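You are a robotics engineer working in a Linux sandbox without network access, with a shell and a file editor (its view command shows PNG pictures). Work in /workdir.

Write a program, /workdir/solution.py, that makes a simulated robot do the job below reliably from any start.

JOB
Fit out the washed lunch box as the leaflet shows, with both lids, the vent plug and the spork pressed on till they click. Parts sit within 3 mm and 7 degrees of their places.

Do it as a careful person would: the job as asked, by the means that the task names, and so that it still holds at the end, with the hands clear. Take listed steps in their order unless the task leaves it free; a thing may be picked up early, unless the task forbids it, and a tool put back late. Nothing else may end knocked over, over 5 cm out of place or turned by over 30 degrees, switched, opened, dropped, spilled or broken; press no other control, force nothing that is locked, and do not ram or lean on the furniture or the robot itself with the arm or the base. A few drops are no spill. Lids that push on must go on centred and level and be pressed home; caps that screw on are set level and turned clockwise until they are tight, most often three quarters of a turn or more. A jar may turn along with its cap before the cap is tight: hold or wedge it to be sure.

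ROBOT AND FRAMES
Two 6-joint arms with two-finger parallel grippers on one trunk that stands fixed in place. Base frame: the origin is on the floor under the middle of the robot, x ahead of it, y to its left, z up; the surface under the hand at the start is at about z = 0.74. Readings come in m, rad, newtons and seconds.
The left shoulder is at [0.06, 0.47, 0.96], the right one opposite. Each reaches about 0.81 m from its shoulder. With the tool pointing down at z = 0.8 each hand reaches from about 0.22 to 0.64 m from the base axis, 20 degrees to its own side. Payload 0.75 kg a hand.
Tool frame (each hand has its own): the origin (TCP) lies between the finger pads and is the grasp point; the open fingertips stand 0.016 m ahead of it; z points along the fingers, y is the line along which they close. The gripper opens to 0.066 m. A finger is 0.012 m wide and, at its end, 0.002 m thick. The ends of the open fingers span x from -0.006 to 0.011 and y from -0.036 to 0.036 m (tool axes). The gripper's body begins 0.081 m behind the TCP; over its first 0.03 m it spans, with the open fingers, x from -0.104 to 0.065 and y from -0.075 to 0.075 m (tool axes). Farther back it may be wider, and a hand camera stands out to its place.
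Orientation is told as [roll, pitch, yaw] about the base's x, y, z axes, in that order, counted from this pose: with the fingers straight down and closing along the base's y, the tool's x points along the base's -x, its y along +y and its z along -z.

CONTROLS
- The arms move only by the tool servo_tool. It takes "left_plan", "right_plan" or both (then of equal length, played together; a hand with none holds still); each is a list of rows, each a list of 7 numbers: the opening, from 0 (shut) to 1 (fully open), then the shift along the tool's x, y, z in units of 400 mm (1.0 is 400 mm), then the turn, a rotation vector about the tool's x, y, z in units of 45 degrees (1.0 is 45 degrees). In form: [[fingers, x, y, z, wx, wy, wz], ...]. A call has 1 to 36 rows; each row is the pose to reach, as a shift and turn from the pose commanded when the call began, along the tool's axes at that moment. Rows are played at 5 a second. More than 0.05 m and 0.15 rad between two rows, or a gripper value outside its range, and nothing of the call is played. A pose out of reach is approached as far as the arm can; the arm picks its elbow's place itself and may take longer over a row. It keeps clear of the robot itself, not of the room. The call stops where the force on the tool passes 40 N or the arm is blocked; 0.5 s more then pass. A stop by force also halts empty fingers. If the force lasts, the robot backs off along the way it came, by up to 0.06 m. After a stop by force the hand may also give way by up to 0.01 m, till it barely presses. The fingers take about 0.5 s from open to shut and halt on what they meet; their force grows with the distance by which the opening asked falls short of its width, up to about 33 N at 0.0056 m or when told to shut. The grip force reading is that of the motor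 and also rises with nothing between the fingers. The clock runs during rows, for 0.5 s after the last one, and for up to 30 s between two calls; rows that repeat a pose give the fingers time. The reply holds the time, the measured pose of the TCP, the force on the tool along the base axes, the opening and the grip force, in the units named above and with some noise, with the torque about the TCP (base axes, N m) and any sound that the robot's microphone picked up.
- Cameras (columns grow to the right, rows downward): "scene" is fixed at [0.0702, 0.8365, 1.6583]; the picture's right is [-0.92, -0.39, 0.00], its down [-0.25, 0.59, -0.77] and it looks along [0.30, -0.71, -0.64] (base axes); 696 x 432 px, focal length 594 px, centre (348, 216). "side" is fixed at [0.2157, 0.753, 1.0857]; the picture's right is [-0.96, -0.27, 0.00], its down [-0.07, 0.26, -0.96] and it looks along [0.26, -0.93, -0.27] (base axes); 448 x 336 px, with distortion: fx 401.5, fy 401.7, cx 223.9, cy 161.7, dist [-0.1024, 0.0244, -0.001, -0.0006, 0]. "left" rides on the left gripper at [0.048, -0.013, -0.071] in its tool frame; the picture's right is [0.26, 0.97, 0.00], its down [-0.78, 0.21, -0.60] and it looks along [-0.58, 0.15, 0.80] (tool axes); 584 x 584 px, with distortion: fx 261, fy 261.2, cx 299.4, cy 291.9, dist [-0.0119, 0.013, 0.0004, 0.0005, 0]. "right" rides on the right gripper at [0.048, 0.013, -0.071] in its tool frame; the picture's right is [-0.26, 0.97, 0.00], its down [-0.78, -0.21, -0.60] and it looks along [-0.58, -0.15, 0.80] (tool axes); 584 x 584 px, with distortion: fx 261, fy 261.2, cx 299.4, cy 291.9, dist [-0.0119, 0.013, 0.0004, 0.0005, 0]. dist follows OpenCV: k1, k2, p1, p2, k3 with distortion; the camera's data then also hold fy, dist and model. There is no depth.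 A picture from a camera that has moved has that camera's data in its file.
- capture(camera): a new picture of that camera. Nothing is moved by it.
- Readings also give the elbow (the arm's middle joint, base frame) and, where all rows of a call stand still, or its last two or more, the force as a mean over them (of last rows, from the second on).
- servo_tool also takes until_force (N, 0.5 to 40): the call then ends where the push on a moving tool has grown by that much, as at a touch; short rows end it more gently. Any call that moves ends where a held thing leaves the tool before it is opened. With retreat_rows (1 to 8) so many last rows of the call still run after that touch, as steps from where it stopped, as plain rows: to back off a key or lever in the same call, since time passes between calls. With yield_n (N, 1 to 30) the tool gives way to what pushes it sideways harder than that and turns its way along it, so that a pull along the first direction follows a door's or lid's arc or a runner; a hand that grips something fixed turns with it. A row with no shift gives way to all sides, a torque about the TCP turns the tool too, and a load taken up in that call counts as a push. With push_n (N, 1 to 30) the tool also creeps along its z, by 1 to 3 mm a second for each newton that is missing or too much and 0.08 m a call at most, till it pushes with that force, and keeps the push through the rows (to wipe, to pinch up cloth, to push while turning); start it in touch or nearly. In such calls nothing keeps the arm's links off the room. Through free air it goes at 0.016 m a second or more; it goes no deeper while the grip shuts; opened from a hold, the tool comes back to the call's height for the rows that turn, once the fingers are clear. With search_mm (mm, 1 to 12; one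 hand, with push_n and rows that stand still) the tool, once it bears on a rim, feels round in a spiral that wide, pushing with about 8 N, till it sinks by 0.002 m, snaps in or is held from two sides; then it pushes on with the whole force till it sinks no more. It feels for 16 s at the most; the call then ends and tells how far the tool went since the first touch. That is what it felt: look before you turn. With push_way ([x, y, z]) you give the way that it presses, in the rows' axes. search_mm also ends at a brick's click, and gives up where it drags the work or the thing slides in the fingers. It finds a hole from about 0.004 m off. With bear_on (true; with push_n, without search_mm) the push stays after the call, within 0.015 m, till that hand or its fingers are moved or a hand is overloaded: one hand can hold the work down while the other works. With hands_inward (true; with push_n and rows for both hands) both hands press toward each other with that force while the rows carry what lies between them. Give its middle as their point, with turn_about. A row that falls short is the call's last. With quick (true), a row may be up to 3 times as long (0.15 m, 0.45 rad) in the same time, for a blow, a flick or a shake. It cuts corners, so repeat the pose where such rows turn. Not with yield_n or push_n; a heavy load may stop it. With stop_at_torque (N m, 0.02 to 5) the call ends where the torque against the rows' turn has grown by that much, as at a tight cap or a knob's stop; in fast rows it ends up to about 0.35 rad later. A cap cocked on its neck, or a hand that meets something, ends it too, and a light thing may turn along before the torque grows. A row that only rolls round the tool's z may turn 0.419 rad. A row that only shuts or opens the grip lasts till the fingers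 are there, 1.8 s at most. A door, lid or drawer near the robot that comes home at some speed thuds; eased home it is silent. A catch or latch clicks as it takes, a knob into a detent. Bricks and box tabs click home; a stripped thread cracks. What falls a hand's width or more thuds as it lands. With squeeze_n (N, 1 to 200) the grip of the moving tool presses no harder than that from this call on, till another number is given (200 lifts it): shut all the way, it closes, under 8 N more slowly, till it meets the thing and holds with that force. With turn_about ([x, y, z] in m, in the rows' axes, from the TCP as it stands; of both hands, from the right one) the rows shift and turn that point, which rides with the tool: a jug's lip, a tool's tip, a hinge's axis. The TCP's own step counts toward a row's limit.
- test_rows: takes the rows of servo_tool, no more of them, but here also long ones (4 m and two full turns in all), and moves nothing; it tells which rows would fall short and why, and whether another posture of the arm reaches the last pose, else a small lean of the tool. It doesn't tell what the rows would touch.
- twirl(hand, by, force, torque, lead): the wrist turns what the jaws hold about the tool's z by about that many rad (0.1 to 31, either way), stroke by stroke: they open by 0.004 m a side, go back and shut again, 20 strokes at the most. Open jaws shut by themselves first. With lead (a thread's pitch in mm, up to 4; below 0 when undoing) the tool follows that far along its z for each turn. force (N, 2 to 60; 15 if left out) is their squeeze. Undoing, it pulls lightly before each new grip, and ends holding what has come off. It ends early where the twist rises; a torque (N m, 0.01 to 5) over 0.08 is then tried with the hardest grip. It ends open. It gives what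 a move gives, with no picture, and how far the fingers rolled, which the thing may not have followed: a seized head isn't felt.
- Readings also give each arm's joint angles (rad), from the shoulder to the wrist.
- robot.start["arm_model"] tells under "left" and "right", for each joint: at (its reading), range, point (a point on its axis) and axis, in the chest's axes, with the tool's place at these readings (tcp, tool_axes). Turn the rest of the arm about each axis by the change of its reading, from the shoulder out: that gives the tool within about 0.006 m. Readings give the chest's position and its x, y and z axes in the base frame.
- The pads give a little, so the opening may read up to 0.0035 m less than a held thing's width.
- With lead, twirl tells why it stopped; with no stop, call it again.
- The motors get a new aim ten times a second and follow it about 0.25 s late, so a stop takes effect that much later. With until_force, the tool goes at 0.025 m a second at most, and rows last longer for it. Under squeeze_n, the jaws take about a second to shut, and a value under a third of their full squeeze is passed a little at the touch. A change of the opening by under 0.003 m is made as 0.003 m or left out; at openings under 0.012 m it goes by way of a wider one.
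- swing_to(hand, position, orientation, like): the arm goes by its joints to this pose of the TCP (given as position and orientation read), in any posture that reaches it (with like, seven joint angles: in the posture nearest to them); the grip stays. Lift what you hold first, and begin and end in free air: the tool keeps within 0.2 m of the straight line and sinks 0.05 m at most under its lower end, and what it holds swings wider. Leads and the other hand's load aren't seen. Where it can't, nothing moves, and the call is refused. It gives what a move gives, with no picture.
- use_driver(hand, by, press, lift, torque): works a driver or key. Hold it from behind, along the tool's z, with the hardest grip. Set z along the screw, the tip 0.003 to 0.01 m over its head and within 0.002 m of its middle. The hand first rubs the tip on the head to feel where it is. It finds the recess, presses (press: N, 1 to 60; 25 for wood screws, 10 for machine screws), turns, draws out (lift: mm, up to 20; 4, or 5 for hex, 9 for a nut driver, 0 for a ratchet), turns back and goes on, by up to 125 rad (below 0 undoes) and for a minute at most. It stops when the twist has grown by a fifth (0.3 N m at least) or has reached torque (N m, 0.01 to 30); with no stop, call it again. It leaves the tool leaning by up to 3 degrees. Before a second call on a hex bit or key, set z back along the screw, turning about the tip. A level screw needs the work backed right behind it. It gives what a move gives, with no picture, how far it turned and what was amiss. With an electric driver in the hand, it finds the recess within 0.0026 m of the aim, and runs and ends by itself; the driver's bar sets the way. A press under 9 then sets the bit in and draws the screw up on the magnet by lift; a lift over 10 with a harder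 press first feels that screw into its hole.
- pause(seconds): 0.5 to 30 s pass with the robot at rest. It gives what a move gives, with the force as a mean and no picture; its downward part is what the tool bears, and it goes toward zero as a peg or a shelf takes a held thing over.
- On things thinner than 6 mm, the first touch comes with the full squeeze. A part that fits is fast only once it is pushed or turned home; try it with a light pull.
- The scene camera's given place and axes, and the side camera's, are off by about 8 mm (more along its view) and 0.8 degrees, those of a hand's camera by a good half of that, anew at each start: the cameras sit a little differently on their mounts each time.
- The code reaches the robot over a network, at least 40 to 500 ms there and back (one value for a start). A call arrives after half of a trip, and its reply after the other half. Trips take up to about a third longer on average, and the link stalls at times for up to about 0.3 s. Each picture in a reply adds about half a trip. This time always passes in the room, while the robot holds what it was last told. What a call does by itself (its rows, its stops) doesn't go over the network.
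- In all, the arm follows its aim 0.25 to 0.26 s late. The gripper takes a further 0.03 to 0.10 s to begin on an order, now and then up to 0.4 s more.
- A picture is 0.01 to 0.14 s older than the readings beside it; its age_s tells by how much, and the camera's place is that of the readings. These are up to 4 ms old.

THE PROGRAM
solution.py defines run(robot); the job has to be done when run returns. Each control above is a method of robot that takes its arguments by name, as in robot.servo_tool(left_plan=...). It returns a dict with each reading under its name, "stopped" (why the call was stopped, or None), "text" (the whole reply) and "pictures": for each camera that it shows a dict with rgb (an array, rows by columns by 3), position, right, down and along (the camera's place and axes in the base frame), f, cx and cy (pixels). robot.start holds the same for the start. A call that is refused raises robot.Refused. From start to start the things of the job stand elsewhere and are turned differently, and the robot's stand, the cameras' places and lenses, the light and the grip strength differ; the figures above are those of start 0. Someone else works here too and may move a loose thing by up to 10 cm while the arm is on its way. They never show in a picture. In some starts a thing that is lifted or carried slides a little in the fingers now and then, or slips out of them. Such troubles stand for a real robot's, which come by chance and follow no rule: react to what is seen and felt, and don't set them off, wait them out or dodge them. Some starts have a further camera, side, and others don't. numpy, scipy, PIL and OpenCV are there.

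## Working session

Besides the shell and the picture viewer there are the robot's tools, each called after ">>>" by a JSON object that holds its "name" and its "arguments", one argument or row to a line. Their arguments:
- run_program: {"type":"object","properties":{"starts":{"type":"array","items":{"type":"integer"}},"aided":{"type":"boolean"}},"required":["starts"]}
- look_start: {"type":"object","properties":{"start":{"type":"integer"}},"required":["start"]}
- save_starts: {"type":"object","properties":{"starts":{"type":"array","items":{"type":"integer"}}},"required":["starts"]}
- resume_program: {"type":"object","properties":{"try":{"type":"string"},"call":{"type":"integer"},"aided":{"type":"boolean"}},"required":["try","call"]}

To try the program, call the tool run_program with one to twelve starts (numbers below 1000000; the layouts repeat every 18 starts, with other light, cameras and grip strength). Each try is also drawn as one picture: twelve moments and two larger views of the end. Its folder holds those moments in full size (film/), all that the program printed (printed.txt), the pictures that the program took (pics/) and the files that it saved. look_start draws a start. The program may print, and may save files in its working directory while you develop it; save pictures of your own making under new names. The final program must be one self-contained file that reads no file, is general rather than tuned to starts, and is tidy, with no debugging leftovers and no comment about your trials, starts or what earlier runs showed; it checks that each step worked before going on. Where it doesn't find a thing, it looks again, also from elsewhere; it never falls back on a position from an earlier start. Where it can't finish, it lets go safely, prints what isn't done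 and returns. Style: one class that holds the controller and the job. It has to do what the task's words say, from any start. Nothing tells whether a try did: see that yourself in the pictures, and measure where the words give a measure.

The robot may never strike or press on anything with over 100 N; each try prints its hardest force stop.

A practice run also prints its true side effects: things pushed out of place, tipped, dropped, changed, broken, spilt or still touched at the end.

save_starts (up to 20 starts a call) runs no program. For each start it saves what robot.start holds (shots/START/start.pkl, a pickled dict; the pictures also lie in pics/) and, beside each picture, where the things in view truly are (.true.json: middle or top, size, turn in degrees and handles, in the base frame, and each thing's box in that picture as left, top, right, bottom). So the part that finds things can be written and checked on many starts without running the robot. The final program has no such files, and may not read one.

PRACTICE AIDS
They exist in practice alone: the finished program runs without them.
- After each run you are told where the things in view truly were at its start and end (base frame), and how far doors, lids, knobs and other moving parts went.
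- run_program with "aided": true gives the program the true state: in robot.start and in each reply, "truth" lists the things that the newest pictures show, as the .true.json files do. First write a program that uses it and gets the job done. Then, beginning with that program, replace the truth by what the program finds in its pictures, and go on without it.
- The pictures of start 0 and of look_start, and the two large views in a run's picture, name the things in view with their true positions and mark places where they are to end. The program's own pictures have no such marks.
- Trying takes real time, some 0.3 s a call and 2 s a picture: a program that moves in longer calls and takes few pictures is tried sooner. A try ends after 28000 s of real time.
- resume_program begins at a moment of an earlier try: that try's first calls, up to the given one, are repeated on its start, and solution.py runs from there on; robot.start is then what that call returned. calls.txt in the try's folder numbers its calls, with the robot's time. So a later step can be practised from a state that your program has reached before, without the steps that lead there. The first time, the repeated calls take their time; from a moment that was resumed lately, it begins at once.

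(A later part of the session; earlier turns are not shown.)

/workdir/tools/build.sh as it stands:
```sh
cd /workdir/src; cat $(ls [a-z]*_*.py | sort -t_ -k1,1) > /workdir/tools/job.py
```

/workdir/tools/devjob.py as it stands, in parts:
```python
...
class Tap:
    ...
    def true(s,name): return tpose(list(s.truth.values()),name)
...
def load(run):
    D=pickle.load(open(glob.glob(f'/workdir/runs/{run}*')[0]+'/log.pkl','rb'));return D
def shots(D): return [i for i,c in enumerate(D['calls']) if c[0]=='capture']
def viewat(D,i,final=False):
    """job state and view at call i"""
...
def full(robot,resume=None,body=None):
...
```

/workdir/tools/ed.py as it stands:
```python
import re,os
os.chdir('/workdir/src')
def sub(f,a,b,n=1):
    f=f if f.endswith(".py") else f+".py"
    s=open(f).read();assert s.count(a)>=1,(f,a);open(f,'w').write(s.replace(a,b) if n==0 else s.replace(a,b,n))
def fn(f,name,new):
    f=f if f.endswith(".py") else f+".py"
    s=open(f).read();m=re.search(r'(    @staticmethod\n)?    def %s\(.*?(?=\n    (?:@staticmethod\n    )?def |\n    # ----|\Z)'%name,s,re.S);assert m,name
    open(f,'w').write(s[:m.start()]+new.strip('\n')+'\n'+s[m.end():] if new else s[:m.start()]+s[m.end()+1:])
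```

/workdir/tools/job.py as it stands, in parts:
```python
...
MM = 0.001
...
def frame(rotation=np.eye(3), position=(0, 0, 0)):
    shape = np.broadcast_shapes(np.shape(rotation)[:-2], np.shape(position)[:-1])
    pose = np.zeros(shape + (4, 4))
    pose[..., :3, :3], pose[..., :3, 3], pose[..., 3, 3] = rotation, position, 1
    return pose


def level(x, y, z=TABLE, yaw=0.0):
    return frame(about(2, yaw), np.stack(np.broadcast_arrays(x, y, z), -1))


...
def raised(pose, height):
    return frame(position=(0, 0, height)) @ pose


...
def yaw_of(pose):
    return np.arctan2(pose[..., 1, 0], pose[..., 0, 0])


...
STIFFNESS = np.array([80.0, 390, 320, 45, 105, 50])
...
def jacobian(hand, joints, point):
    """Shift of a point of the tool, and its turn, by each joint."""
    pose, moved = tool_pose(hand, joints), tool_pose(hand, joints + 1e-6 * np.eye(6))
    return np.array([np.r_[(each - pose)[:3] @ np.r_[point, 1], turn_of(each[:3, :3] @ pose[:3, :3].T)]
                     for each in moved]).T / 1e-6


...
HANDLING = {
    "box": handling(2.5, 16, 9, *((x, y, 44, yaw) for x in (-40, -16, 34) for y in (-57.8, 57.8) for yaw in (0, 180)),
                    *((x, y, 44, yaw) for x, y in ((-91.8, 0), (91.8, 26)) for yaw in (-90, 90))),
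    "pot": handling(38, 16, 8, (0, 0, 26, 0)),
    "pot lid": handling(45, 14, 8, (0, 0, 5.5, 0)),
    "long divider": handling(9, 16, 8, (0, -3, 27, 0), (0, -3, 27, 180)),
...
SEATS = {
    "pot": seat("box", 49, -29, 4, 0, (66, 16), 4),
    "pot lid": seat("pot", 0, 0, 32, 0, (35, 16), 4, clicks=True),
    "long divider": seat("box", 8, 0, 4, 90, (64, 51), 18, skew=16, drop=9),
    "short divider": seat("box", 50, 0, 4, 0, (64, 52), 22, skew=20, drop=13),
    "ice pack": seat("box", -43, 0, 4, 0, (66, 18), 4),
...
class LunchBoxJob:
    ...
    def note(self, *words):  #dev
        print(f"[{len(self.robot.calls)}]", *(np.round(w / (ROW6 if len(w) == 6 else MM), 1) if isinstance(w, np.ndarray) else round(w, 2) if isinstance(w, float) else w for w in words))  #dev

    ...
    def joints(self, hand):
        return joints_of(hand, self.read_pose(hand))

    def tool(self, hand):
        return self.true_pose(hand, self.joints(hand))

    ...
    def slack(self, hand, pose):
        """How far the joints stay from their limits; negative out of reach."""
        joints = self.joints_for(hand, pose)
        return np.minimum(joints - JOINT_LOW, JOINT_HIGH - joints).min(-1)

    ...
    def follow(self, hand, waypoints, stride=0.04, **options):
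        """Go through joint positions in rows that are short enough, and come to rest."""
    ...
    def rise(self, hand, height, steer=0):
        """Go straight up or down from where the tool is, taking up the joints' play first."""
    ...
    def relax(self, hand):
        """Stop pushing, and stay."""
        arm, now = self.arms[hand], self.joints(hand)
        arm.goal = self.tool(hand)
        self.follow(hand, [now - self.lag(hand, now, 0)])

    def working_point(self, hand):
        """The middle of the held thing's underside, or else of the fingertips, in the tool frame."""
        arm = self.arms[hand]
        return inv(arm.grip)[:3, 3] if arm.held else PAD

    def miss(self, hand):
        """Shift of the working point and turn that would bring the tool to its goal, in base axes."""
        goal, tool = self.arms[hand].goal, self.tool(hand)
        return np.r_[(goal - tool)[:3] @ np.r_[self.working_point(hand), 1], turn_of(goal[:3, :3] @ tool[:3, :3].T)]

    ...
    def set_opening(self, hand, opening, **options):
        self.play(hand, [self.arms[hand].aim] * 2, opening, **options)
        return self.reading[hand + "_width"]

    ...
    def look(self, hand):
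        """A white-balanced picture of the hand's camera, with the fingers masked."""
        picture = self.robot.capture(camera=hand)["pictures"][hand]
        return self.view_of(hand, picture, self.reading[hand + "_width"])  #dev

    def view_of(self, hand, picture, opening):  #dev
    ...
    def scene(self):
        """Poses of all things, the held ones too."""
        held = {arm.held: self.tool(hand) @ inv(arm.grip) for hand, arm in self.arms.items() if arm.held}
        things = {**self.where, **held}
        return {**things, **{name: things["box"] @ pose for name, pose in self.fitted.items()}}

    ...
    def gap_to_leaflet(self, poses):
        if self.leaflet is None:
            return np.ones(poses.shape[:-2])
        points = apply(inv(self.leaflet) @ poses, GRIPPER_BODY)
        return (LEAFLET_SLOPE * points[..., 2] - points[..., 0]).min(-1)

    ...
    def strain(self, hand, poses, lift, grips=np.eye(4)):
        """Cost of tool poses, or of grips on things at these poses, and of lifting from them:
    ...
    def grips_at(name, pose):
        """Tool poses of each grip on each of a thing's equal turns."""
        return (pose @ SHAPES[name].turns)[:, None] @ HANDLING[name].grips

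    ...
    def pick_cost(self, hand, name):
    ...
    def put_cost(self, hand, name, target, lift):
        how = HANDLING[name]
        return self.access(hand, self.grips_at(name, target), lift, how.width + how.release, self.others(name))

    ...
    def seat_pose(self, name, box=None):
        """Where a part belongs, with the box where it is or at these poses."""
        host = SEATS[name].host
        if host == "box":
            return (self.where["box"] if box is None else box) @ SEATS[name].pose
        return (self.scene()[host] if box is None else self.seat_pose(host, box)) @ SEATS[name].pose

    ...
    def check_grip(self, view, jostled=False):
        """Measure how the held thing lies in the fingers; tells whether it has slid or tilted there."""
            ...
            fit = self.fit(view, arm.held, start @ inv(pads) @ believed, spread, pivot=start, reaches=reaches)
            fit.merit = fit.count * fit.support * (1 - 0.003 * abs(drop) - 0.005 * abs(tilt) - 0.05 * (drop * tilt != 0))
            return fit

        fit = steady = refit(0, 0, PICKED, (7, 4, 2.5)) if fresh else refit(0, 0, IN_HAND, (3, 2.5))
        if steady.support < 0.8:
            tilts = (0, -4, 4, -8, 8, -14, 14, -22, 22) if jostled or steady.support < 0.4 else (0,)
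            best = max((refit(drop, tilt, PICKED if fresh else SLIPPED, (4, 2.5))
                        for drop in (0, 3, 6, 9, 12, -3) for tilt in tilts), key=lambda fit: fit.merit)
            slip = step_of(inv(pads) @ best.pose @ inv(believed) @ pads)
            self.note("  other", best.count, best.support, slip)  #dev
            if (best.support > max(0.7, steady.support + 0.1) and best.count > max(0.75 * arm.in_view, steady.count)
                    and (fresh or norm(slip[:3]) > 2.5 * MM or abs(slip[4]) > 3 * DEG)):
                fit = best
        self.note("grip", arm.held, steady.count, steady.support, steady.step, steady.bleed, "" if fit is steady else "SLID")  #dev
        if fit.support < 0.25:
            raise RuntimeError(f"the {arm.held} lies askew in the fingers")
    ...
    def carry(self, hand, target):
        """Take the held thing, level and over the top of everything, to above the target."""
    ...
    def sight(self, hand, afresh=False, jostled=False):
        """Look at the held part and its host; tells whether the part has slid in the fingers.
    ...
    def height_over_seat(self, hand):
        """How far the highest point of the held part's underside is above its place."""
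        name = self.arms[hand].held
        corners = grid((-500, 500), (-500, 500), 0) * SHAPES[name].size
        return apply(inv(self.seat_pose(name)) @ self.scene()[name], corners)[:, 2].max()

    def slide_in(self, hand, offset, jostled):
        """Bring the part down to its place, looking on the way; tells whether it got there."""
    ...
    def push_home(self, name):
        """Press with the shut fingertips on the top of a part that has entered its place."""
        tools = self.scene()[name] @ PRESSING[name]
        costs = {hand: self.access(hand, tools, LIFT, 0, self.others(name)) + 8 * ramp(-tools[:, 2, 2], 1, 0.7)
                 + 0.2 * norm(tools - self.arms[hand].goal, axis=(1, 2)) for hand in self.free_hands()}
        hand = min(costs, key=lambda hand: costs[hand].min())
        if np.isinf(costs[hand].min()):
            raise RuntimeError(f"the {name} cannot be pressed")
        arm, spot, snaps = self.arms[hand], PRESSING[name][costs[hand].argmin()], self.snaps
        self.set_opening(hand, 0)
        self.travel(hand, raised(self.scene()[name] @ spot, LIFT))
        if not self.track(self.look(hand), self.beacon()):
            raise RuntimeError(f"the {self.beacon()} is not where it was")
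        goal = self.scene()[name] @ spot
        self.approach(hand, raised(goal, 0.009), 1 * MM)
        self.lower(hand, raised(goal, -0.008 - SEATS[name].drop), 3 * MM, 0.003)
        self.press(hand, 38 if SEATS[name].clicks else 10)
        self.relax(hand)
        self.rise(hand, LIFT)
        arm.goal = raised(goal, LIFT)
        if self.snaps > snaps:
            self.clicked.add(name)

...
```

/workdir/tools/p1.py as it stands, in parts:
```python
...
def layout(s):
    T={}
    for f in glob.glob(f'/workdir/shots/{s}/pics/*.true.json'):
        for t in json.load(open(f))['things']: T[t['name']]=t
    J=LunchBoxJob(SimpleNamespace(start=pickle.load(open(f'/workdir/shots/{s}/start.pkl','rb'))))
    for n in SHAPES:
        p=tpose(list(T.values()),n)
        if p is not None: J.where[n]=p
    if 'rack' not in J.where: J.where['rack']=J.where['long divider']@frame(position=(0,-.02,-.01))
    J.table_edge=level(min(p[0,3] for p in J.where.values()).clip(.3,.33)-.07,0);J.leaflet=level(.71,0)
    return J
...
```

```bash
cd /workdir; cat runs/026_start10/full.txt | cut -c1-200
```

```text
[584]     down [  0.   -0.6 -19.8   0.2  -0.2   0. ] [0.7, 1.4, 1.6]
[585]     down [  0.    0.6 -14.6   0.5  -0.2   0.1] [-1.7, -1.4, 0.7]
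[586]     down [ -0.5   0.2 -13.5   0.5  -0.1  -0. ] [-1.0, -0.6, 3.1]
[587]     down [ -1.1   0.  -12.5   0.4   0.1  -0. ] [0.4, -1.5, 6.5]
in tool z 837.63 [0.4, -1.5, 6.5] 0.0184 TRUE plug [-0.7 35.8 16. ] -34 tilt 1 [0.81, 0.83]
[589]   press [ -1.5  -0.  -12.1   0.2   0.2  -0. ] [1.0, -1.5, 12.6]
pressed tool z 837.24 [1.0, -1.5, 12.6] 0.0184 TRUE plug [-0.7 35.8 16. ] -34 tilt 1 [0.81, 0.83]
[591]   press [ -1.5  -0.1 -12.    0.1   0.2  -0. ] [1.5, 1.5, 15.4]
pressed tool z 837.16 [1.5, 1.5, 15.4] 0.0184 TRUE plug [-0.7 35.8 16. ] -34 tilt 0 [0.81, 0.83]
[593]   press [ -1.1   0.  -11.7   0.1   0.1   0.1] [-1.3, -2.4, 15.8]
[594]   press [-0.7  0.5 -9.7  0.3 -0.1  0.1] [0.1, 0.0, 16.8]
[595]   press [-0.7  0.6 -9.7  0.3 -0.1  0.1] [1.0, 1.1, 21.6]
pressed tool z 834.84 [1.0, 1.1, 21.6] 0.0184 TRUE plug [ 0.2 35.4 13. ] -34 tilt 1 [0.807, 0.827]
[597]   press [-0.7  0.6 -9.6  0.3 -0.1  0.1] [1.4, -0.2, 23.2]
pressed tool z 834.74 [1.4, -0.2, 23.2] 0.0184 TRUE plug [ 0.2 35.4 13. ] -34 tilt 1 [0.807, 0.827]
[599] heard: snap
[599]   press [ 0.   0.8 -6.1  0.4 -0.2  0.1] [0.2, -0.2, 18.7]
pressed tool z 831.23 [0.2, -0.2, 18.7] 0.0184 TRUE plug [ 0.2 35.4 10. ] -34 tilt 0 [0.804, 0.824]
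released tool z 873.10 [0.1, 0.1, -2.3] 0.0284 TRUE plug [ 0.6 36.2 10. ] -34 tilt 0 [0.804, 0.824]
```

```bash
cd /workdir; grep -hE "=====|sunk|heard" runs/021_start{0,5}/full.txt runs/022_start2/full.txt | cut -c1-110 | grep -A2 -E "===== (pot lid|lid|spork)" | grep -v "^--" | head -50
cat > tools/e1.py <<'E'
from ed import *
fn('f_hand','press','''
    def press(self, hand, most, travel):
        """Push straight down, harder and harder, till it clicks or the tool has sunk too far."""
        arm, snaps, start = self.arms[hand], self.snaps, self.tool(hand)[2, 3]
        give = -jacobian(hand, self.joints(hand), self.working_point(hand))[2] / STIFFNESS
        for _ in range(16):
            wanted = most - self.reading[hand + "_wrist_force"][2]
            if self.snaps > snaps or wanted < 1 or self.tool(hand)[2, 3] < start - travel:
                break
            if not self.follow(hand, [arm.aim + min(wanted, 5 if wanted > 12 else 3) * give]):
                break
            self.note("  press", self.miss(hand), self.reading[hand + "_wrist_force"])  #dev
        self.relax(hand)
''')
fn('f_hand','release','''
    def release(self, hand):
        """Let go and draw the hand up; returns where the thing was left."""
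        arm, how = self.arms[hand], HANDLING[self.arms[hand].held]
        self.relax(hand)
        pose = arm.goal @ inv(arm.grip)
        arm.held = arm.grip = None
        self.set_opening(hand, how.width + how.release)
        self.rise(hand, 0.045)
        arm.goal = raised(arm.goal, 0.045)
        return pose
''')
sub('f_hand','''        self.press(hand, 38 if SEATS[name].clicks else 10)
        self.relax(hand)
''','''        if self.miss(hand)[2] < -0.012 - SEATS[name].drop - SEATS[name].within:
            raise RuntimeError(f"something is in the way over the {name}")
        self.press(hand, 38 if SEATS[name].clicks else 10, 0.006)
''')
fn('f_hand','insert','''
    def click_in(self, hand):
        """Press the held part on; tells whether it has clicked, or is deep enough to stay by itself."""
        snaps = self.snaps
        self.press(hand, 34, self.height_over_seat(hand) + 0.003)
        if self.snaps == snaps:
            self.check_grip(self.look(hand), jostled=True)
        return self.snaps > snaps or self.height_over_seat(hand) < 0.0045

    def insert(self, hand, name, turned):
        place, snaps = SEATS[name], self.snaps
        for attempt, (x, y) in enumerate(((0, 0), (0, 0), (0, 1.5), (0, -1.5), (1.5, 0), (-1.5, 0))):
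            if not attempt or name == "lid":
                hover = raised(self.seat_pose(name) @ turned, place.stops[0])
                aside = 0.04 * (hover @ self.arms[hand].grip)[:3, 0] * (1, 1, 0) * (name == "lid")
                self.carry(hand, frame(position=aside) @ hover)
                self.sight(hand, afresh=True, jostled=attempt > 0)
            entered = self.slide_in(hand, level(x * MM, y * MM, 0) @ turned, attempt > 0)
            if self.snaps > snaps or (entered and (not place.clicks or self.click_in(hand))):
                break
            self.note("BLOCKED")  #dev
            self.rise(hand, place.stops[0] + 0.008 - (self.scene()[name] - self.seat_pose(name))[2, 3])
        else:
            raise RuntimeError(f"the {name} does not go into its place")
        self.release(hand)
        self.fitted[name] = inv(self.where["box"]) @ self.seat_pose(name)
        if self.snaps > snaps:
            self.clicked.add(name)
        self.note("snaps", self.snaps - snaps)  #dev
''')
sub('f_hand','for drop in (0, 3, 6, 9, 12, -3) for tilt','for drop in (0, 3, 6, 9, 12, -3, -6) for tilt')
E
cd tools; PYTHONPATH=. python e1.py && sh build.sh
cat > clean.py <<'E'
"""the self-contained program"""
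import re
s=open('/workdir/tools/job.py').read()
s=re.sub(r'        return self\.view_of\(hand, picture.*#dev\n\n    def view_of.*#dev\n','',s)
s=''.join(l for l in s.splitlines(True) if not l.rstrip().endswith('#dev'))
s=re.sub(r'\n{3,}(?=    )','\n\n',s)
s=s.rstrip()+'\n\n\ndef run(robot):\n    LunchBoxJob(robot).run()\n'
open('/workdir/tools/final.py','w').write(s)
E
python clean.py; python -c "import final"; grep -n "note(\|ROW6\|stage" final.py
cd ..; cat > solution.py <<'E'
import sys; sys.path.insert(0,'/workdir/tools')
from devjob import *
def run(robot): full(robot)
E
```

```text
[200] ===== pot lid left 0.55 0.0
[232] sunk 10.27 [ 1.6 -1.5 10.1 -0.2 -0.2 -0.4]
[250] sunk 3.07 [ 1.4 -1.1  3.  -0.1 -0.2 -0.4]
[417] ===== lid right 0.12 -5.0
[455] sunk 3.9 [ 2.2 -1.6  0.9 -0.8 -1.3 -0. ]
[458] heard: snap
[509] ===== spork right 1.34 5.0
[542] sunk 2.47 [ 1.1 -0.1  1.9 -0.4 -0.3  0.3]
[547] heard: snap
[168] ===== pot lid right 1.45 -10.0
[206] sunk 1.46 [ 1.2 -1.3  1.2  0.3 -0.3  0. ]
[210] heard: snap
[414] ===== lid right 1.26 15.0
[452] ===== lid right 0.79 15.0
[485] sunk 7.46 [ 0.9  2.   6.1  0.9 -0.3  0. ]
[517] sunk 2.49 [ 1.3  1.3  1.7  0.1 -0.4  0. ]
[574] ===== spork right 0.92 0.0
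[604] sunk 3.15 [ 0.4  0.9  1.5 -1.5  1.   0.2]
[606] heard: snap
[237] ===== pot lid right 0.71 -5.0
[273] sunk 1.96 [ 0.7 -0.8  1.7  0.4  0.5 -0.2]
[292] heard: snap
[459] ===== lid right 0.88 -15.0
[493] sunk 2.07 [-1.  -0.3  1.3  0.3 -0.3 -0. ]
[497] heard: snap
[548] ===== spork right 4.25 20.0
[568] ===== spork right 4.26 20.0
[594] ===== spork right 4.36 20.0
[605] ===== spork right 4.34 20.0
[625] ===== spork right 4.32 20.0
[646] ===== spork right 4.35 20.0
[685] sunk 3.45 [ 0.7 -0.2  1.9  0.8 -1.1  0.2]
[707] heard: snap
```

>>> {"name": "run_program", "arguments": {
  "starts": [1,3,4,7,8,9],
  "aided": true
}}

```text
start 1: the program ran to its end; ended at 765 s after 523 calls; force stops 0; side effects: none; picture: runs/027_start1/film.png
truly, at the start (base frame, m): lunch box middle [0.531, -0.097, 0.77], turned -76.0 degrees; dressing pot middle [0.363, -0.132, 0.76], turned -135.0 degrees; long divider middle [0.57, 0.095, 0.774], turned -105.0 degrees; short divider middle [0.53, 0.105, 0.774], turned -105.0 degrees; ice pack middle [0.355, -0.043, 0.751], turned 121.0 degrees; dressing pot lid middle [0.527, 0.257, 0.746], turned 102.0 degrees; lunch box lid middle [0.518, -0.295, 0.757], turned -6.0 degrees; vent plug middle [0.454, 0.041, 0.75], turned -40.0 degrees; spork middle [0.344, -0.299, 0.757], turned -59.0 degrees; spork rest middle [0.341, -0.295, 0.746], turned -59.0 degrees; peg rack middle [0.551, 0.1, 0.755], turned -105.0 degrees; leaflet middle [0.764, -0.143, 0.873], turned -88.0 degrees
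truly, at the end (base frame, m): lunch box middle [0.321, 0.014, 0.77], turned 90.0 degrees; dressing pot middle [0.35, 0.064, 0.764], turned -3.0 degrees; long divider middle [0.321, 0.025, 0.768], turned -179.0 degrees; short divider middle [0.321, 0.063, 0.768], turned -89.0 degrees; ice pack middle [0.322, -0.028, 0.755], turned 91.0 degrees; dressing pot lid middle [0.35, 0.064, 0.782], turned 116.0 degrees; lunch box lid middle [0.321, 0.014, 0.811], turned 90.0 degrees; vent plug middle [0.285, 0.014, 0.814], turned -82.0 degrees; spork middle [0.357, 0.014, 0.81], turned 90.0 degrees; juice jug middle [0.37, 0.506, 0.774], turned -90.0 degrees; dust cover middle [0.545, 0.525, 0.778], turned -90.0 degrees; spork rest middle [0.341, -0.295, 0.746], turned -59.0 degrees
The lunch box is fitted out.

start 3: the program ran to its end; ended at 768 s after 577 calls; force stops 0; side effects: none; picture: runs/027_start3/film.png
truly, at the start (base frame, m): lunch box middle [0.454, -0.036, 0.77], turned -108.0 degrees; dressing pot middle [0.373, 0.369, 0.76], turned -39.0 degrees; long divider middle [0.552, 0.197, 0.774], turned -103.0 degrees; short divider middle [0.512, 0.206, 0.774], turned -103.0 degrees; ice pack middle [0.33, 0.14, 0.751], turned 114.0 degrees; dressing pot lid middle [0.605, 0.077, 0.746], turned -67.0 degrees; lunch box lid middle [0.557, -0.306, 0.757], turned -60.0 degrees; vent plug middle [0.621, -0.026, 0.75], turned 4.0 degrees; spork middle [0.319, -0.212, 0.757], turned -106.0 degrees; spork rest middle [0.32, -0.207, 0.746], turned -106.0 degrees; peg rack middle [0.533, 0.201, 0.755], turned -103.0 degrees
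truly, at the end (base frame, m): lunch box middle [0.374, 0.029, 0.77], turned 15.0 degrees; dressing pot middle [0.429, 0.013, 0.764], turned -89.0 degrees; long divider middle [0.385, 0.032, 0.768], turned 105.0 degrees; short divider middle [0.423, 0.042, 0.768], turned 15.0 degrees; ice pack middle [0.334, 0.018, 0.755], turned 15.0 degrees; dressing pot lid middle [0.429, 0.013, 0.782], turned -63.0 degrees; lunch box lid middle [0.374, 0.029, 0.811], turned 14.0 degrees; vent plug middle [0.365, 0.064, 0.814], turned 56.0 degrees; spork middle [0.383, -0.006, 0.81], turned 14.0 degrees; juice jug middle [0.37, 0.556, 0.774], turned -90.0 degrees; dust cover middle [0.545, 0.575, 0.778], turned -90.0 degrees; spork rest middle [0.32, -0.207, 0.746], turned -106.0 degrees; peg rack middle [0.533, 0.201, 0.755], turned -104.0 degrees
Setback: the lid slipped out of the fingers
Setback: the plug does not lie as expected
The lunch box is fitted out.

start 4: the program ran to its end; ended at 694 s after 422 calls; force stops 0; side effects: none; picture: runs/027_start4/film.png
truly, at the start (base frame, m): lunch box middle [0.463, -0.058, 0.77], turned -36.0 degrees; dressing pot middle [0.452, 0.288, 0.76], turned -3.0 degrees; long divider middle [0.556, 0.185, 0.774], turned -83.0 degrees; short divider middle [0.516, 0.18, 0.774], turned -83.0 degrees; ice pack middle [0.316, 0.262, 0.751], turned 156.0 degrees; dressing pot lid middle [0.359, 0.153, 0.746], turned 75.0 degrees; lunch box lid middle [0.644, -0.345, 0.757], turned 79.0 degrees; vent plug middle [0.293, -0.068, 0.75], turned -57.0 degrees; spork middle [0.43, -0.305, 0.757], turned -65.0 degrees; spork rest middle [0.428, -0.3, 0.746], turned -65.0 degrees; peg rack middle [0.537, 0.183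, 0.755], turned -83.0 degrees
truly, at the end (base frame, m): lunch box middle [0.356, 0.039, 0.77], turned 0.0 degrees; dressing pot middle [0.405, 0.01, 0.764], turned -64.0 degrees; long divider middle [0.367, 0.04, 0.768], turned 90.0 degrees; short divider middle [0.406, 0.039, 0.768], turned 0.0 degrees; ice pack middle [0.314, 0.039, 0.755], turned -180.0 degrees; dressing pot lid middle [0.405, 0.01, 0.782], turned 35.0 degrees; lunch box lid middle [0.644, -0.345, 0.757], turned 79.0 degrees; vent plug middle [0.293, -0.068, 0.75], turned -57.0 degrees; spork middle [0.43, -0.305, 0.757], turned -65.0 degrees; juice jug middle [0.37, 0.556, 0.774], turned -90.0 degrees; dust cover middle [0.545, 0.575, 0.778], turned -90.0 degrees; spork rest middle [0.428, -0.3, 0.746], turned -65.0 degrees; juicer motor base middle [0.48, 0.775, 0.779], turned -90.0 degrees; peg rack middle [0.536, 0.183, 0.755], turned -83.0 degrees
Setback: the box slipped out of the fingers
Setback: the ice pack slipped out of the fingers
Setback: the lid is out of reach
Setback: the lid is out of reach
Setback: the lid is out of reach
Setback: the lid is out of reach
Setback: the lid is out of reach
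Setback: the lid is out of reach
Setback: the lid is out of reach
Given up, too many setbacks. Not done: lid, plug, spork

start 7: the program ran to its end; ended at 957 s after 590 calls; force stops 0; side effects: none; picture: runs/027_start7/film.png
truly, at the start (base frame, m): lunch box middle [0.449, -0.064, 0.77], turned -154.0 degrees; dressing pot middle [0.414, 0.33, 0.76], turned -147.0 degrees; long divider middle [0.622, 0.126, 0.774], turned -82.0 degrees; short divider middle [0.582, 0.121, 0.774], turned -82.0 degrees; ice pack middle [0.383, 0.158, 0.751], turned -148.0 degrees; dressing pot lid middle [0.605, 0.001, 0.746], turned -23.0 degrees; lunch box lid middle [0.537, -0.305, 0.757], turned -38.0 degrees; vent plug middle [0.401, 0.074, 0.75], turned -95.0 degrees; spork middle [0.343, -0.31, 0.757], turned -95.0 degrees; spork rest middle [0.343, -0.305, 0.746], turned -95.0 degrees; peg rack middle [0.603, 0.124, 0.755], turned -82.0 degrees
truly, at the end (base frame, m): lunch box middle [0.354, -0.02, 0.77], turned -179.0 degrees; dressing pot middle [0.304, 0.007, 0.764], turned 156.0 degrees; long divider middle [0.342, -0.021, 0.768], turned -89.0 degrees; short divider middle [0.303, -0.022, 0.768], turned 1.0 degrees; ice pack middle [0.396, -0.019, 0.755], turned -178.0 degrees; dressing pot lid middle [0.304, 0.007, 0.782], turned 82.0 degrees; lunch box lid middle [0.354, -0.02, 0.811], turned -179.0 degrees; vent plug middle [0.355, -0.056, 0.814], turned -106.0 degrees; spork middle [0.353, 0.016, 0.81], turned -178.0 degrees; spork rest middle [0.343, -0.305, 0.746], turned -95.0 degrees
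Setback: the box does not lie as expected
The lunch box is fitted out.

start 8: the program ran to its end; ended at 853 s after 572 calls; force stops 0; side effects: none; picture: runs/027_start8/film.png
truly, at the start (base frame, m): lunch box middle [0.497, -0.088, 0.77], turned -91.0 degrees; dressing pot middle [0.547, 0.231, 0.76], turned -55.0 degrees; long divider middle [0.627, 0.089, 0.774], turned -101.0 degrees; short divider middle [0.586, 0.097, 0.774], turned -101.0 degrees; ice pack middle [0.36, 0.187, 0.751], turned 155.0 degrees; dressing pot lid middle [0.356, -0.1, 0.746], turned -95.0 degrees; lunch box lid middle [0.568, -0.355, 0.757], turned 84.0 degrees; vent plug middle [0.386, 0.026, 0.75], turned -163.0 degrees; spork middle [0.333, -0.221, 0.757], turned -104.0 degrees; spork rest middle [0.334, -0.216, 0.746], turned -104.0 degrees; peg rack middle [0.608, 0.093, 0.755], turned -101.0 degrees; leaflet middle [0.797, -0.041, 0.873], turned -95.0 degrees
truly, at the end (base frame, m): lunch box middle [0.37, 0.026, 0.77], turned -166.0 degrees; dressing pot middle [0.315, 0.042, 0.764], turned -100.0 degrees; long divider middle [0.36, 0.023, 0.768], turned -76.0 degrees; short divider middle [0.323, 0.013, 0.768], turned 14.0 degrees; ice pack middle [0.411, 0.035, 0.755], turned -166.0 degrees; dressing pot lid middle [0.315, 0.042, 0.782], turned -85.0 degrees; lunch box lid middle [0.37, 0.026, 0.811], turned -166.0 degrees; vent plug middle [0.378, -0.009, 0.815], turned 177.0 degrees; spork middle [0.361, 0.061, 0.81], turned -166.0 degrees; juice jug middle [0.37, 0.507, 0.774], turned -90.0 degrees; dust cover middle [0.545, 0.525, 0.778], turned -90.0 degrees; spork rest middle [0.334, -0.216, 0.746], turned -104.0 degrees
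The lunch box is fitted out.

start 9: the program ran to its end; ended at 780 s after 608 calls; force stops 0; side effects: none; picture: runs/027_start9/film.png
truly, at the start (base frame, m): lunch box middle [0.534, -0.117, 0.77], turned 108.0 degrees; dressing pot middle [0.287, 0.053, 0.76], turned -167.0 degrees; long divider middle [0.561, 0.163, 0.774], turned -100.0 degrees; short divider middle [0.521, 0.17, 0.774], turned -100.0 degrees; ice pack middle [0.437, 0.318, 0.751], turned 79.0 degrees; dressing pot lid middle [0.438, 0.069, 0.746], turned 35.0 degrees; lunch box lid middle [0.505, -0.392, 0.757], turned -172.0 degrees; vent plug middle [0.348, 0.009, 0.75], turned -65.0 degrees; spork middle [0.342, -0.241, 0.757], turned -93.0 degrees; peg rack middle [0.543, 0.166, 0.755], turned -100.0 degrees; spork rest middle [0.342, -0.236, 0.746], turned -93.0 degrees
truly, at the end (base frame, m): lunch box middle [0.317, 0.014, 0.77], turned -90.0 degrees; dressing pot middle [0.288, -0.036, 0.764], turned -109.0 degrees; long divider middle [0.317, 0.003, 0.768], turned 0.0 degrees; short divider middle [0.317, -0.035, 0.768], turned -90.0 degrees; ice pack middle [0.316, 0.055, 0.755], turned 90.0 degrees; dressing pot lid middle [0.288, -0.036, 0.782], turned 78.0 degrees; lunch box lid middle [0.317, 0.014, 0.811], turned -90.0 degrees; vent plug middle [0.353, 0.014, 0.814], turned -97.0 degrees; spork middle [0.281, 0.014, 0.81], turned -90.0 degrees; juice jug middle [0.37, 0.557, 0.774], turned -90.0 degrees; dust cover middle [0.545, 0.575, 0.778], turned -90.0 degrees; spork rest middle [0.342, -0.236, 0.746], turned -93.0 degrees; peg rack middle [0.542, 0.167, 0.755], turned -100.0 degrees
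The lunch box is fitted out.
```

```bash
cd /workdir; cat > tools/lf.sh <<'E'
for r in "$@"; do echo "#### $r"; grep -E "MARK|measure|Setback|SLID|BLOCKED|TRUE|=====|sunk|closed|STOPPED|heard|tow |Given|Trace|Error" /workdir/runs/$r/full.txt | cut -c1-${W:-150}; done
E
sh tools/lf.sh 027_start4; head -c 1500 runs/027_start4/full.txt
```

```text
#### 027_start4
MARK survey 49
[62] closed 2.3 [ 0.2 -0.  -1.4] 0.18 32.9
[65] STOPPED stopped in row 5 (right hand): the held thing left the tool; the commanded pose is now the measured one
Setback: the box slipped out of the fingers
[90] closed 2.3 [-0.3  0.  -1.7] 0.16 33.4
MARK arrange 108
[111] ===== pot left 1.03 -5.0
[122] closed 37.0 [0.5 0.  1.1] -0.41 33.1
[145] sunk 2.01 [ 0.7  0.9  1.7  0.6 -0.4  0.1]
[150] measure pot 137 0.85 137 0.85 [ 0.2 -0.6  1.7 -0.1 -0.  -0. ] [0.1 0.1 0.3 0.2 0.2 1.4]
TRUE pot [ 49. -30.   4.] -65 tilt 0 [0.744, 0.784]
MARK pot 151
[153] ===== pot lid left 0.88 -5.0
[163] closed 44.6 [0.7 0.  0.2] 0.18 32.4
[186] sunk 1.01 [ 1.6  1.7  0.8  0.3 -0.1  0.1]
[191] heard: snap
[197] measure pot lid 88 0.98 88 0.98 [ 0.4 -0.6 -0.2 -0.  -0.1  0.3] [0.1 0.1 0.5 0.2 0.2 1.4]
TRUE pot lid [ 49. -30.  36.] 34 tilt 0 [0.776, 0.788]
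MARK pot lid 198
[200] ===== long divider left 0.5 5.0
[216] closed 7.9 [1.  0.  0.4] -0.1 32.9
[247] sunk 10.51 [-0.1  0.1 10.4  0.   0.1  0. ]
[252] measure long divider 160 0.82 160 0.82 [ 0.2 -0.2  0.3 -0.1 -0.  -0. ] [0.2 0.3 0.5 0.3 0.4 0.2]
TRUE long divider [11.  0.  4.] 90 tilt 0 [0.744, 0.792]
MARK long divider 253
[255] ===== short divider left 2.21 0.0
[266] closed 2.0 [-0.4  0.   2.1] 0.18 33.1
[292] sunk 14.63 [-0.2 -0.  14.4 -0.1 -0.4 -0.2]
[297] measure short divider 67 0.5 67 0.5 [ 0.6  0.3  0.5  0.5 -0.   0. ] [0.3 0.2 0.6 0.3 0.4 0.2]
TRUE short divider [50.  0.  4.] 0 tilt 0 [0.744, 0.792]
MARK short divider 298
[300] ===== ice pack left 0.87 0.0
[311] closed 41.3 [ 0.6  0.  -0. ] 0.27 32.8
[314] heard: thud
stopped in row 7 (left hand): the held thing left the tool; the commanded pose is now the measured one
[314] STOPPED stopped in row 7 (left hand): the held thing left the tool; the commanded pose is now the measured one
Setback: the ice pack slipped out of the fingers
[321] ===== ice pack left 0.82 0.0
[336] closed 41.3 [-1.   0.   0.3] 0.28 33.4
[363] sunk 0.47 [-0.2 -0.2 -0.   0.5  0.3  0.1]
[368] measure ice pack 168 0.94 168 0.94 [ 0.7 -0.7 -0.   0.   0.   0.6] [0.1 0.1 0.3 0.2 0.2 0.1]
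TRUE ice pack [-42.   0.   4.] -180 tilt 0 [0.744, 0.766]
MARK ice pack 369
Setback: the lid is out of reach
Setback: the lid is out of reach
Setback: the lid is out of reach
Setback: the lid is out of reach
Setback: the lid is out of reach
Setback: the lid is out of reach
Setback: the lid is out of reach
Given up, too many setbacks. Not done: lid, plug, spork
  box [0. 0. 0.] yaw 0.0;  pot [1.8 2.7 0. ] yaw 0.0;  pot lid [ 2.5 -3.2  0. ] yaw 0.0;  long divider [-1.5  6.   0. ] yaw 0.5;  short divider [-1.4  1.7  0. ] yaw 0.1;  ice pack [-0.5 -4.   0. ] yaw -0.6;  lid [-2.2  2.2  0. ] yaw -0.6;  plug [-2.   1.2  0. ] yaw 0.0;  spork [-0.7 -3.2  0. ] yaw -0.8;  rack [-1.3  2.3  0. ] yaw 0.2;
MARK survey 49
[51] track box 251 0.93 [ 0.3 -0.3  0.   0.1  0.2 -0. ] [0.1 0.1 0.1 0.2 0.2 0.1] -0.06 
[55] track box 202 0.97 [-0.2  0.2  0.2  0.1  0.  -0. ] [0.1 0.1 0.1 0.1 0.1 0.1] 0.43 
[56]     down [-0.9 -0.8 -5.8 -0.1  0.1 -0.2] [0.5, 0.6, 0.5]
[57]     down [-0.3 -0.2 -2.9 -0.1  0.1 -0.2] [0.6, 0.4, -0.1]
[58]     down [-0.3 -0.3  0.1 -0.2  0.1  0.1] [-0.4, -0.2, 1.3]
[58]   lowered 3 [-0.3 -0.3  0.1 -0.2  0.1  0.1]
[59]     down [-0.1 -0.4 -5.6 -0.2  0.1  0.1] [-0.4, 0.4, 1.4]
[60]     down [ 0.3  0.8 -0.2  0.3 -0.1  0.1] [-1.7, -2.4, 0.5]
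[60]   lowered 2 [ 0.3  0.8 -0.2  0.3 -0.1  0.1]
[62] closed 2.3 [ 0.2 -0.  -1.4] 0.18 32.9
[64] grip box 134 0.94 [-0.2 -0.  -0.3 -0.7  0.   0.1] 0.47 
[65] STOPPED stopped in row 5 (right hand): the held thing left the tool; the commanded pose is now the measured one
Setback: the box slipped out of the fingers
[70] track box 17 0.07 [-3.3 -0.2 -0.8  0.2 -0.   1. ] [0.5 0.3 0.6 0.3 0.3 0.2] 0.2 
[74] track box 236 0.91 [-0.2 -0.2  0.2 -0.1  0.2 -0.1] [0.1 0.1 0.1 0.2 0.2 0.1] -0.1 
[76] track box 227 0.91 [ 0.  -0.3  0.1 -0.   0.1 -0. ] [0.1 0.1 0.1 0.2 0.2 0.1] -0.06 
[80] track box 199 0.98 [ 0.1
```

View /workdir/runs/027_start4/film.png

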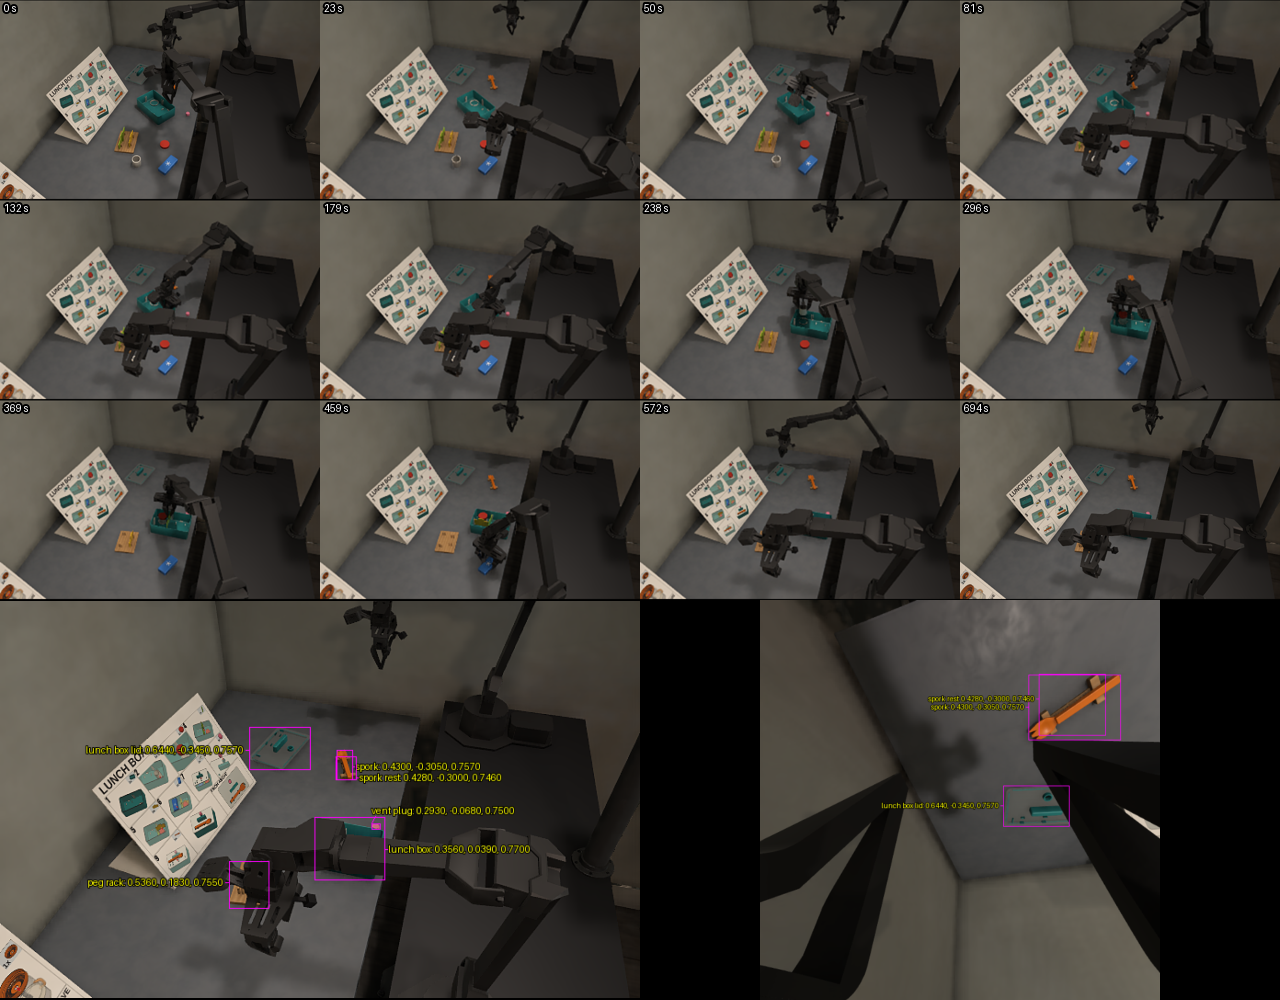

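```bash
cd /workdir/tools; cat > t30.py <<'E'
from devjob import *
D=load('027_start4');i=shots(D)[-1];J,v,tr=viewat(D,i);J.robot=SimpleNamespace(calls=[])
print(J.leaflet[:3,3],yaw_of(J.leaflet)/DEG,J.where['lid'][:3,3]/MM,yaw_of(J.where['lid'])/DEG,J.arms['right'].errors[6:9]/MM)
tools=J.grips_at('lid',J.where['lid'])[0]
print('strain',J.strain('right',tools,LIFT));print('leaf',J.gap_to_leaflet(tools)/MM);print('slack',J.slack('right',tools)/DEG)
print('pick',J.pick_cost('right','lid'));print('put',J.put_cost('right','lid',J.seat_pose('lid'),.045))
for r in sorted(glob.glob('/workdir/shots/*'))[:40]:
    try:
        S=pickle.load(open(r+'/start.pkl','rb'))
    except Exception as e: continue
    import json
    T={}
    for f in glob.glob(r+'/pics/*.true.json'):
        t=json.load(open(f)); t=t if isinstance(t,list) else t.get('things',t)
        for x in t: T[x['name']]=x
    print(r[-6:],[(k,T[k].get('middle'),T[k].get('size'),T[k].get('turn')) for k in('leaflet','lunch box lid') if k in T])
E
python t30.py 2>&1 | cut -c1-260 | head -60
```

```text
[0.7 0.  0.7] -7.0 [ 637.4 -348.2  739.4] 78.91373806467251 [-1.8 -0.4  0.7]
strain [inf inf inf inf inf inf inf inf inf 5.4 3.4 2.1 1.4 1.1 1.2 1.6 2.2 2.8 3.5 3.5 2.8 2.2 1.6 1.2 1.  1.1 1.7 2.9 4.6 7.  inf inf inf inf inf inf inf inf]
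leaf [-80.  -75.  -70.  -65.  -59.9 -54.9 -50.  -45.3 -40.6 -36.2 -32.  -28.  -30.2 -32.8 -35.6 -38.7 -42.  -45.5 -49.1 -59.7 -54.7 -49.8 -45.  -40.4 -36.  -31.8 -28.  -30.3 -32.9 -35.8 -38.9 -42.2 -45.6
 -49.3 -53.  -56.9 -60.8 -64.8]
slack [-9.2 -8.2 -7.2 -6.3 -5.5 -4.9 -4.3 -3.9 -2.2  2.3  5.2  7.2  8.7  9.6 10.2 10.3 10.   9.3  8.3  7.9  9.   9.8 10.2 10.2  9.9  9.1  7.8  6.   3.4 -0.2 -3.8 -4.2 -4.7 -5.3 -6.  -6.9 -7.8 -8.8]
pick [[inf inf inf inf inf inf inf inf inf inf inf inf inf inf inf inf inf inf inf inf inf inf inf inf inf inf inf inf inf inf inf inf inf inf inf inf inf inf]]
put [[inf inf inf inf inf inf inf inf inf 6.3 3.7 2.  1.1 0.9 1.3 1.8 2.4 3.  3.8 3.7 3.  2.4 1.8 1.4 1.  1.  1.7 3.2 5.5 inf inf inf inf inf inf inf inf inf]]
hots/0 [('lunch box lid', None, [0.19, 0.122, 0.034], None)]
hots/1 [('leaflet', None, [0.42, 0.193, 0.265], None), ('lunch box lid', None, [0.19, 0.122, 0.034], None)]
ots/10 [('lunch box lid', None, [0.19, 0.122, 0.034], None)]
ots/11 [('lunch box lid', None, [0.19, 0.122, 0.034], None)]
ots/12 [('leaflet', None, [0.42, 0.193, 0.265], None), ('lunch box lid', None, [0.19, 0.122, 0.034], None)]
ots/13 [('lunch box lid', None, [0.19, 0.122, 0.034], None)]
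ots/14 [('lunch box lid', None, [0.19, 0.122, 0.034], None)]
ots/15 [('lunch box lid', None, [0.19, 0.122, 0.034], None)]
ots/16 [('lunch box lid', None, [0.19, 0.122, 0.034], None)]
ots/17 [('lunch box lid', None, [0.19, 0.122, 0.034], None)]
hots/2 [('lunch box lid', None, [0.19, 0.122, 0.034], None)]
hots/3 [('lunch box lid', None, [0.19, 0.122, 0.034], None)]
hots/4 [('lunch box lid', None, [0.19, 0.122, 0.034], None)]
hots/5 [('leaflet', None, [0.42, 0.193, 0.265], None), ('lunch box lid', None, [0.19, 0.122, 0.034], None)]
hots/6 [('lunch box lid', None, [0.19, 0.122, 0.034], None)]
hots/7 [('lunch box lid', None, [0.19, 0.122, 0.034], None)]
hots/8 [('leaflet', None, [0.42, 0.193, 0.265], None), ('lunch box lid', None, [0.19, 0.122, 0.034], None)]
hots/9 [('lunch box lid', None, [0.19, 0.122, 0.034], None)]
```

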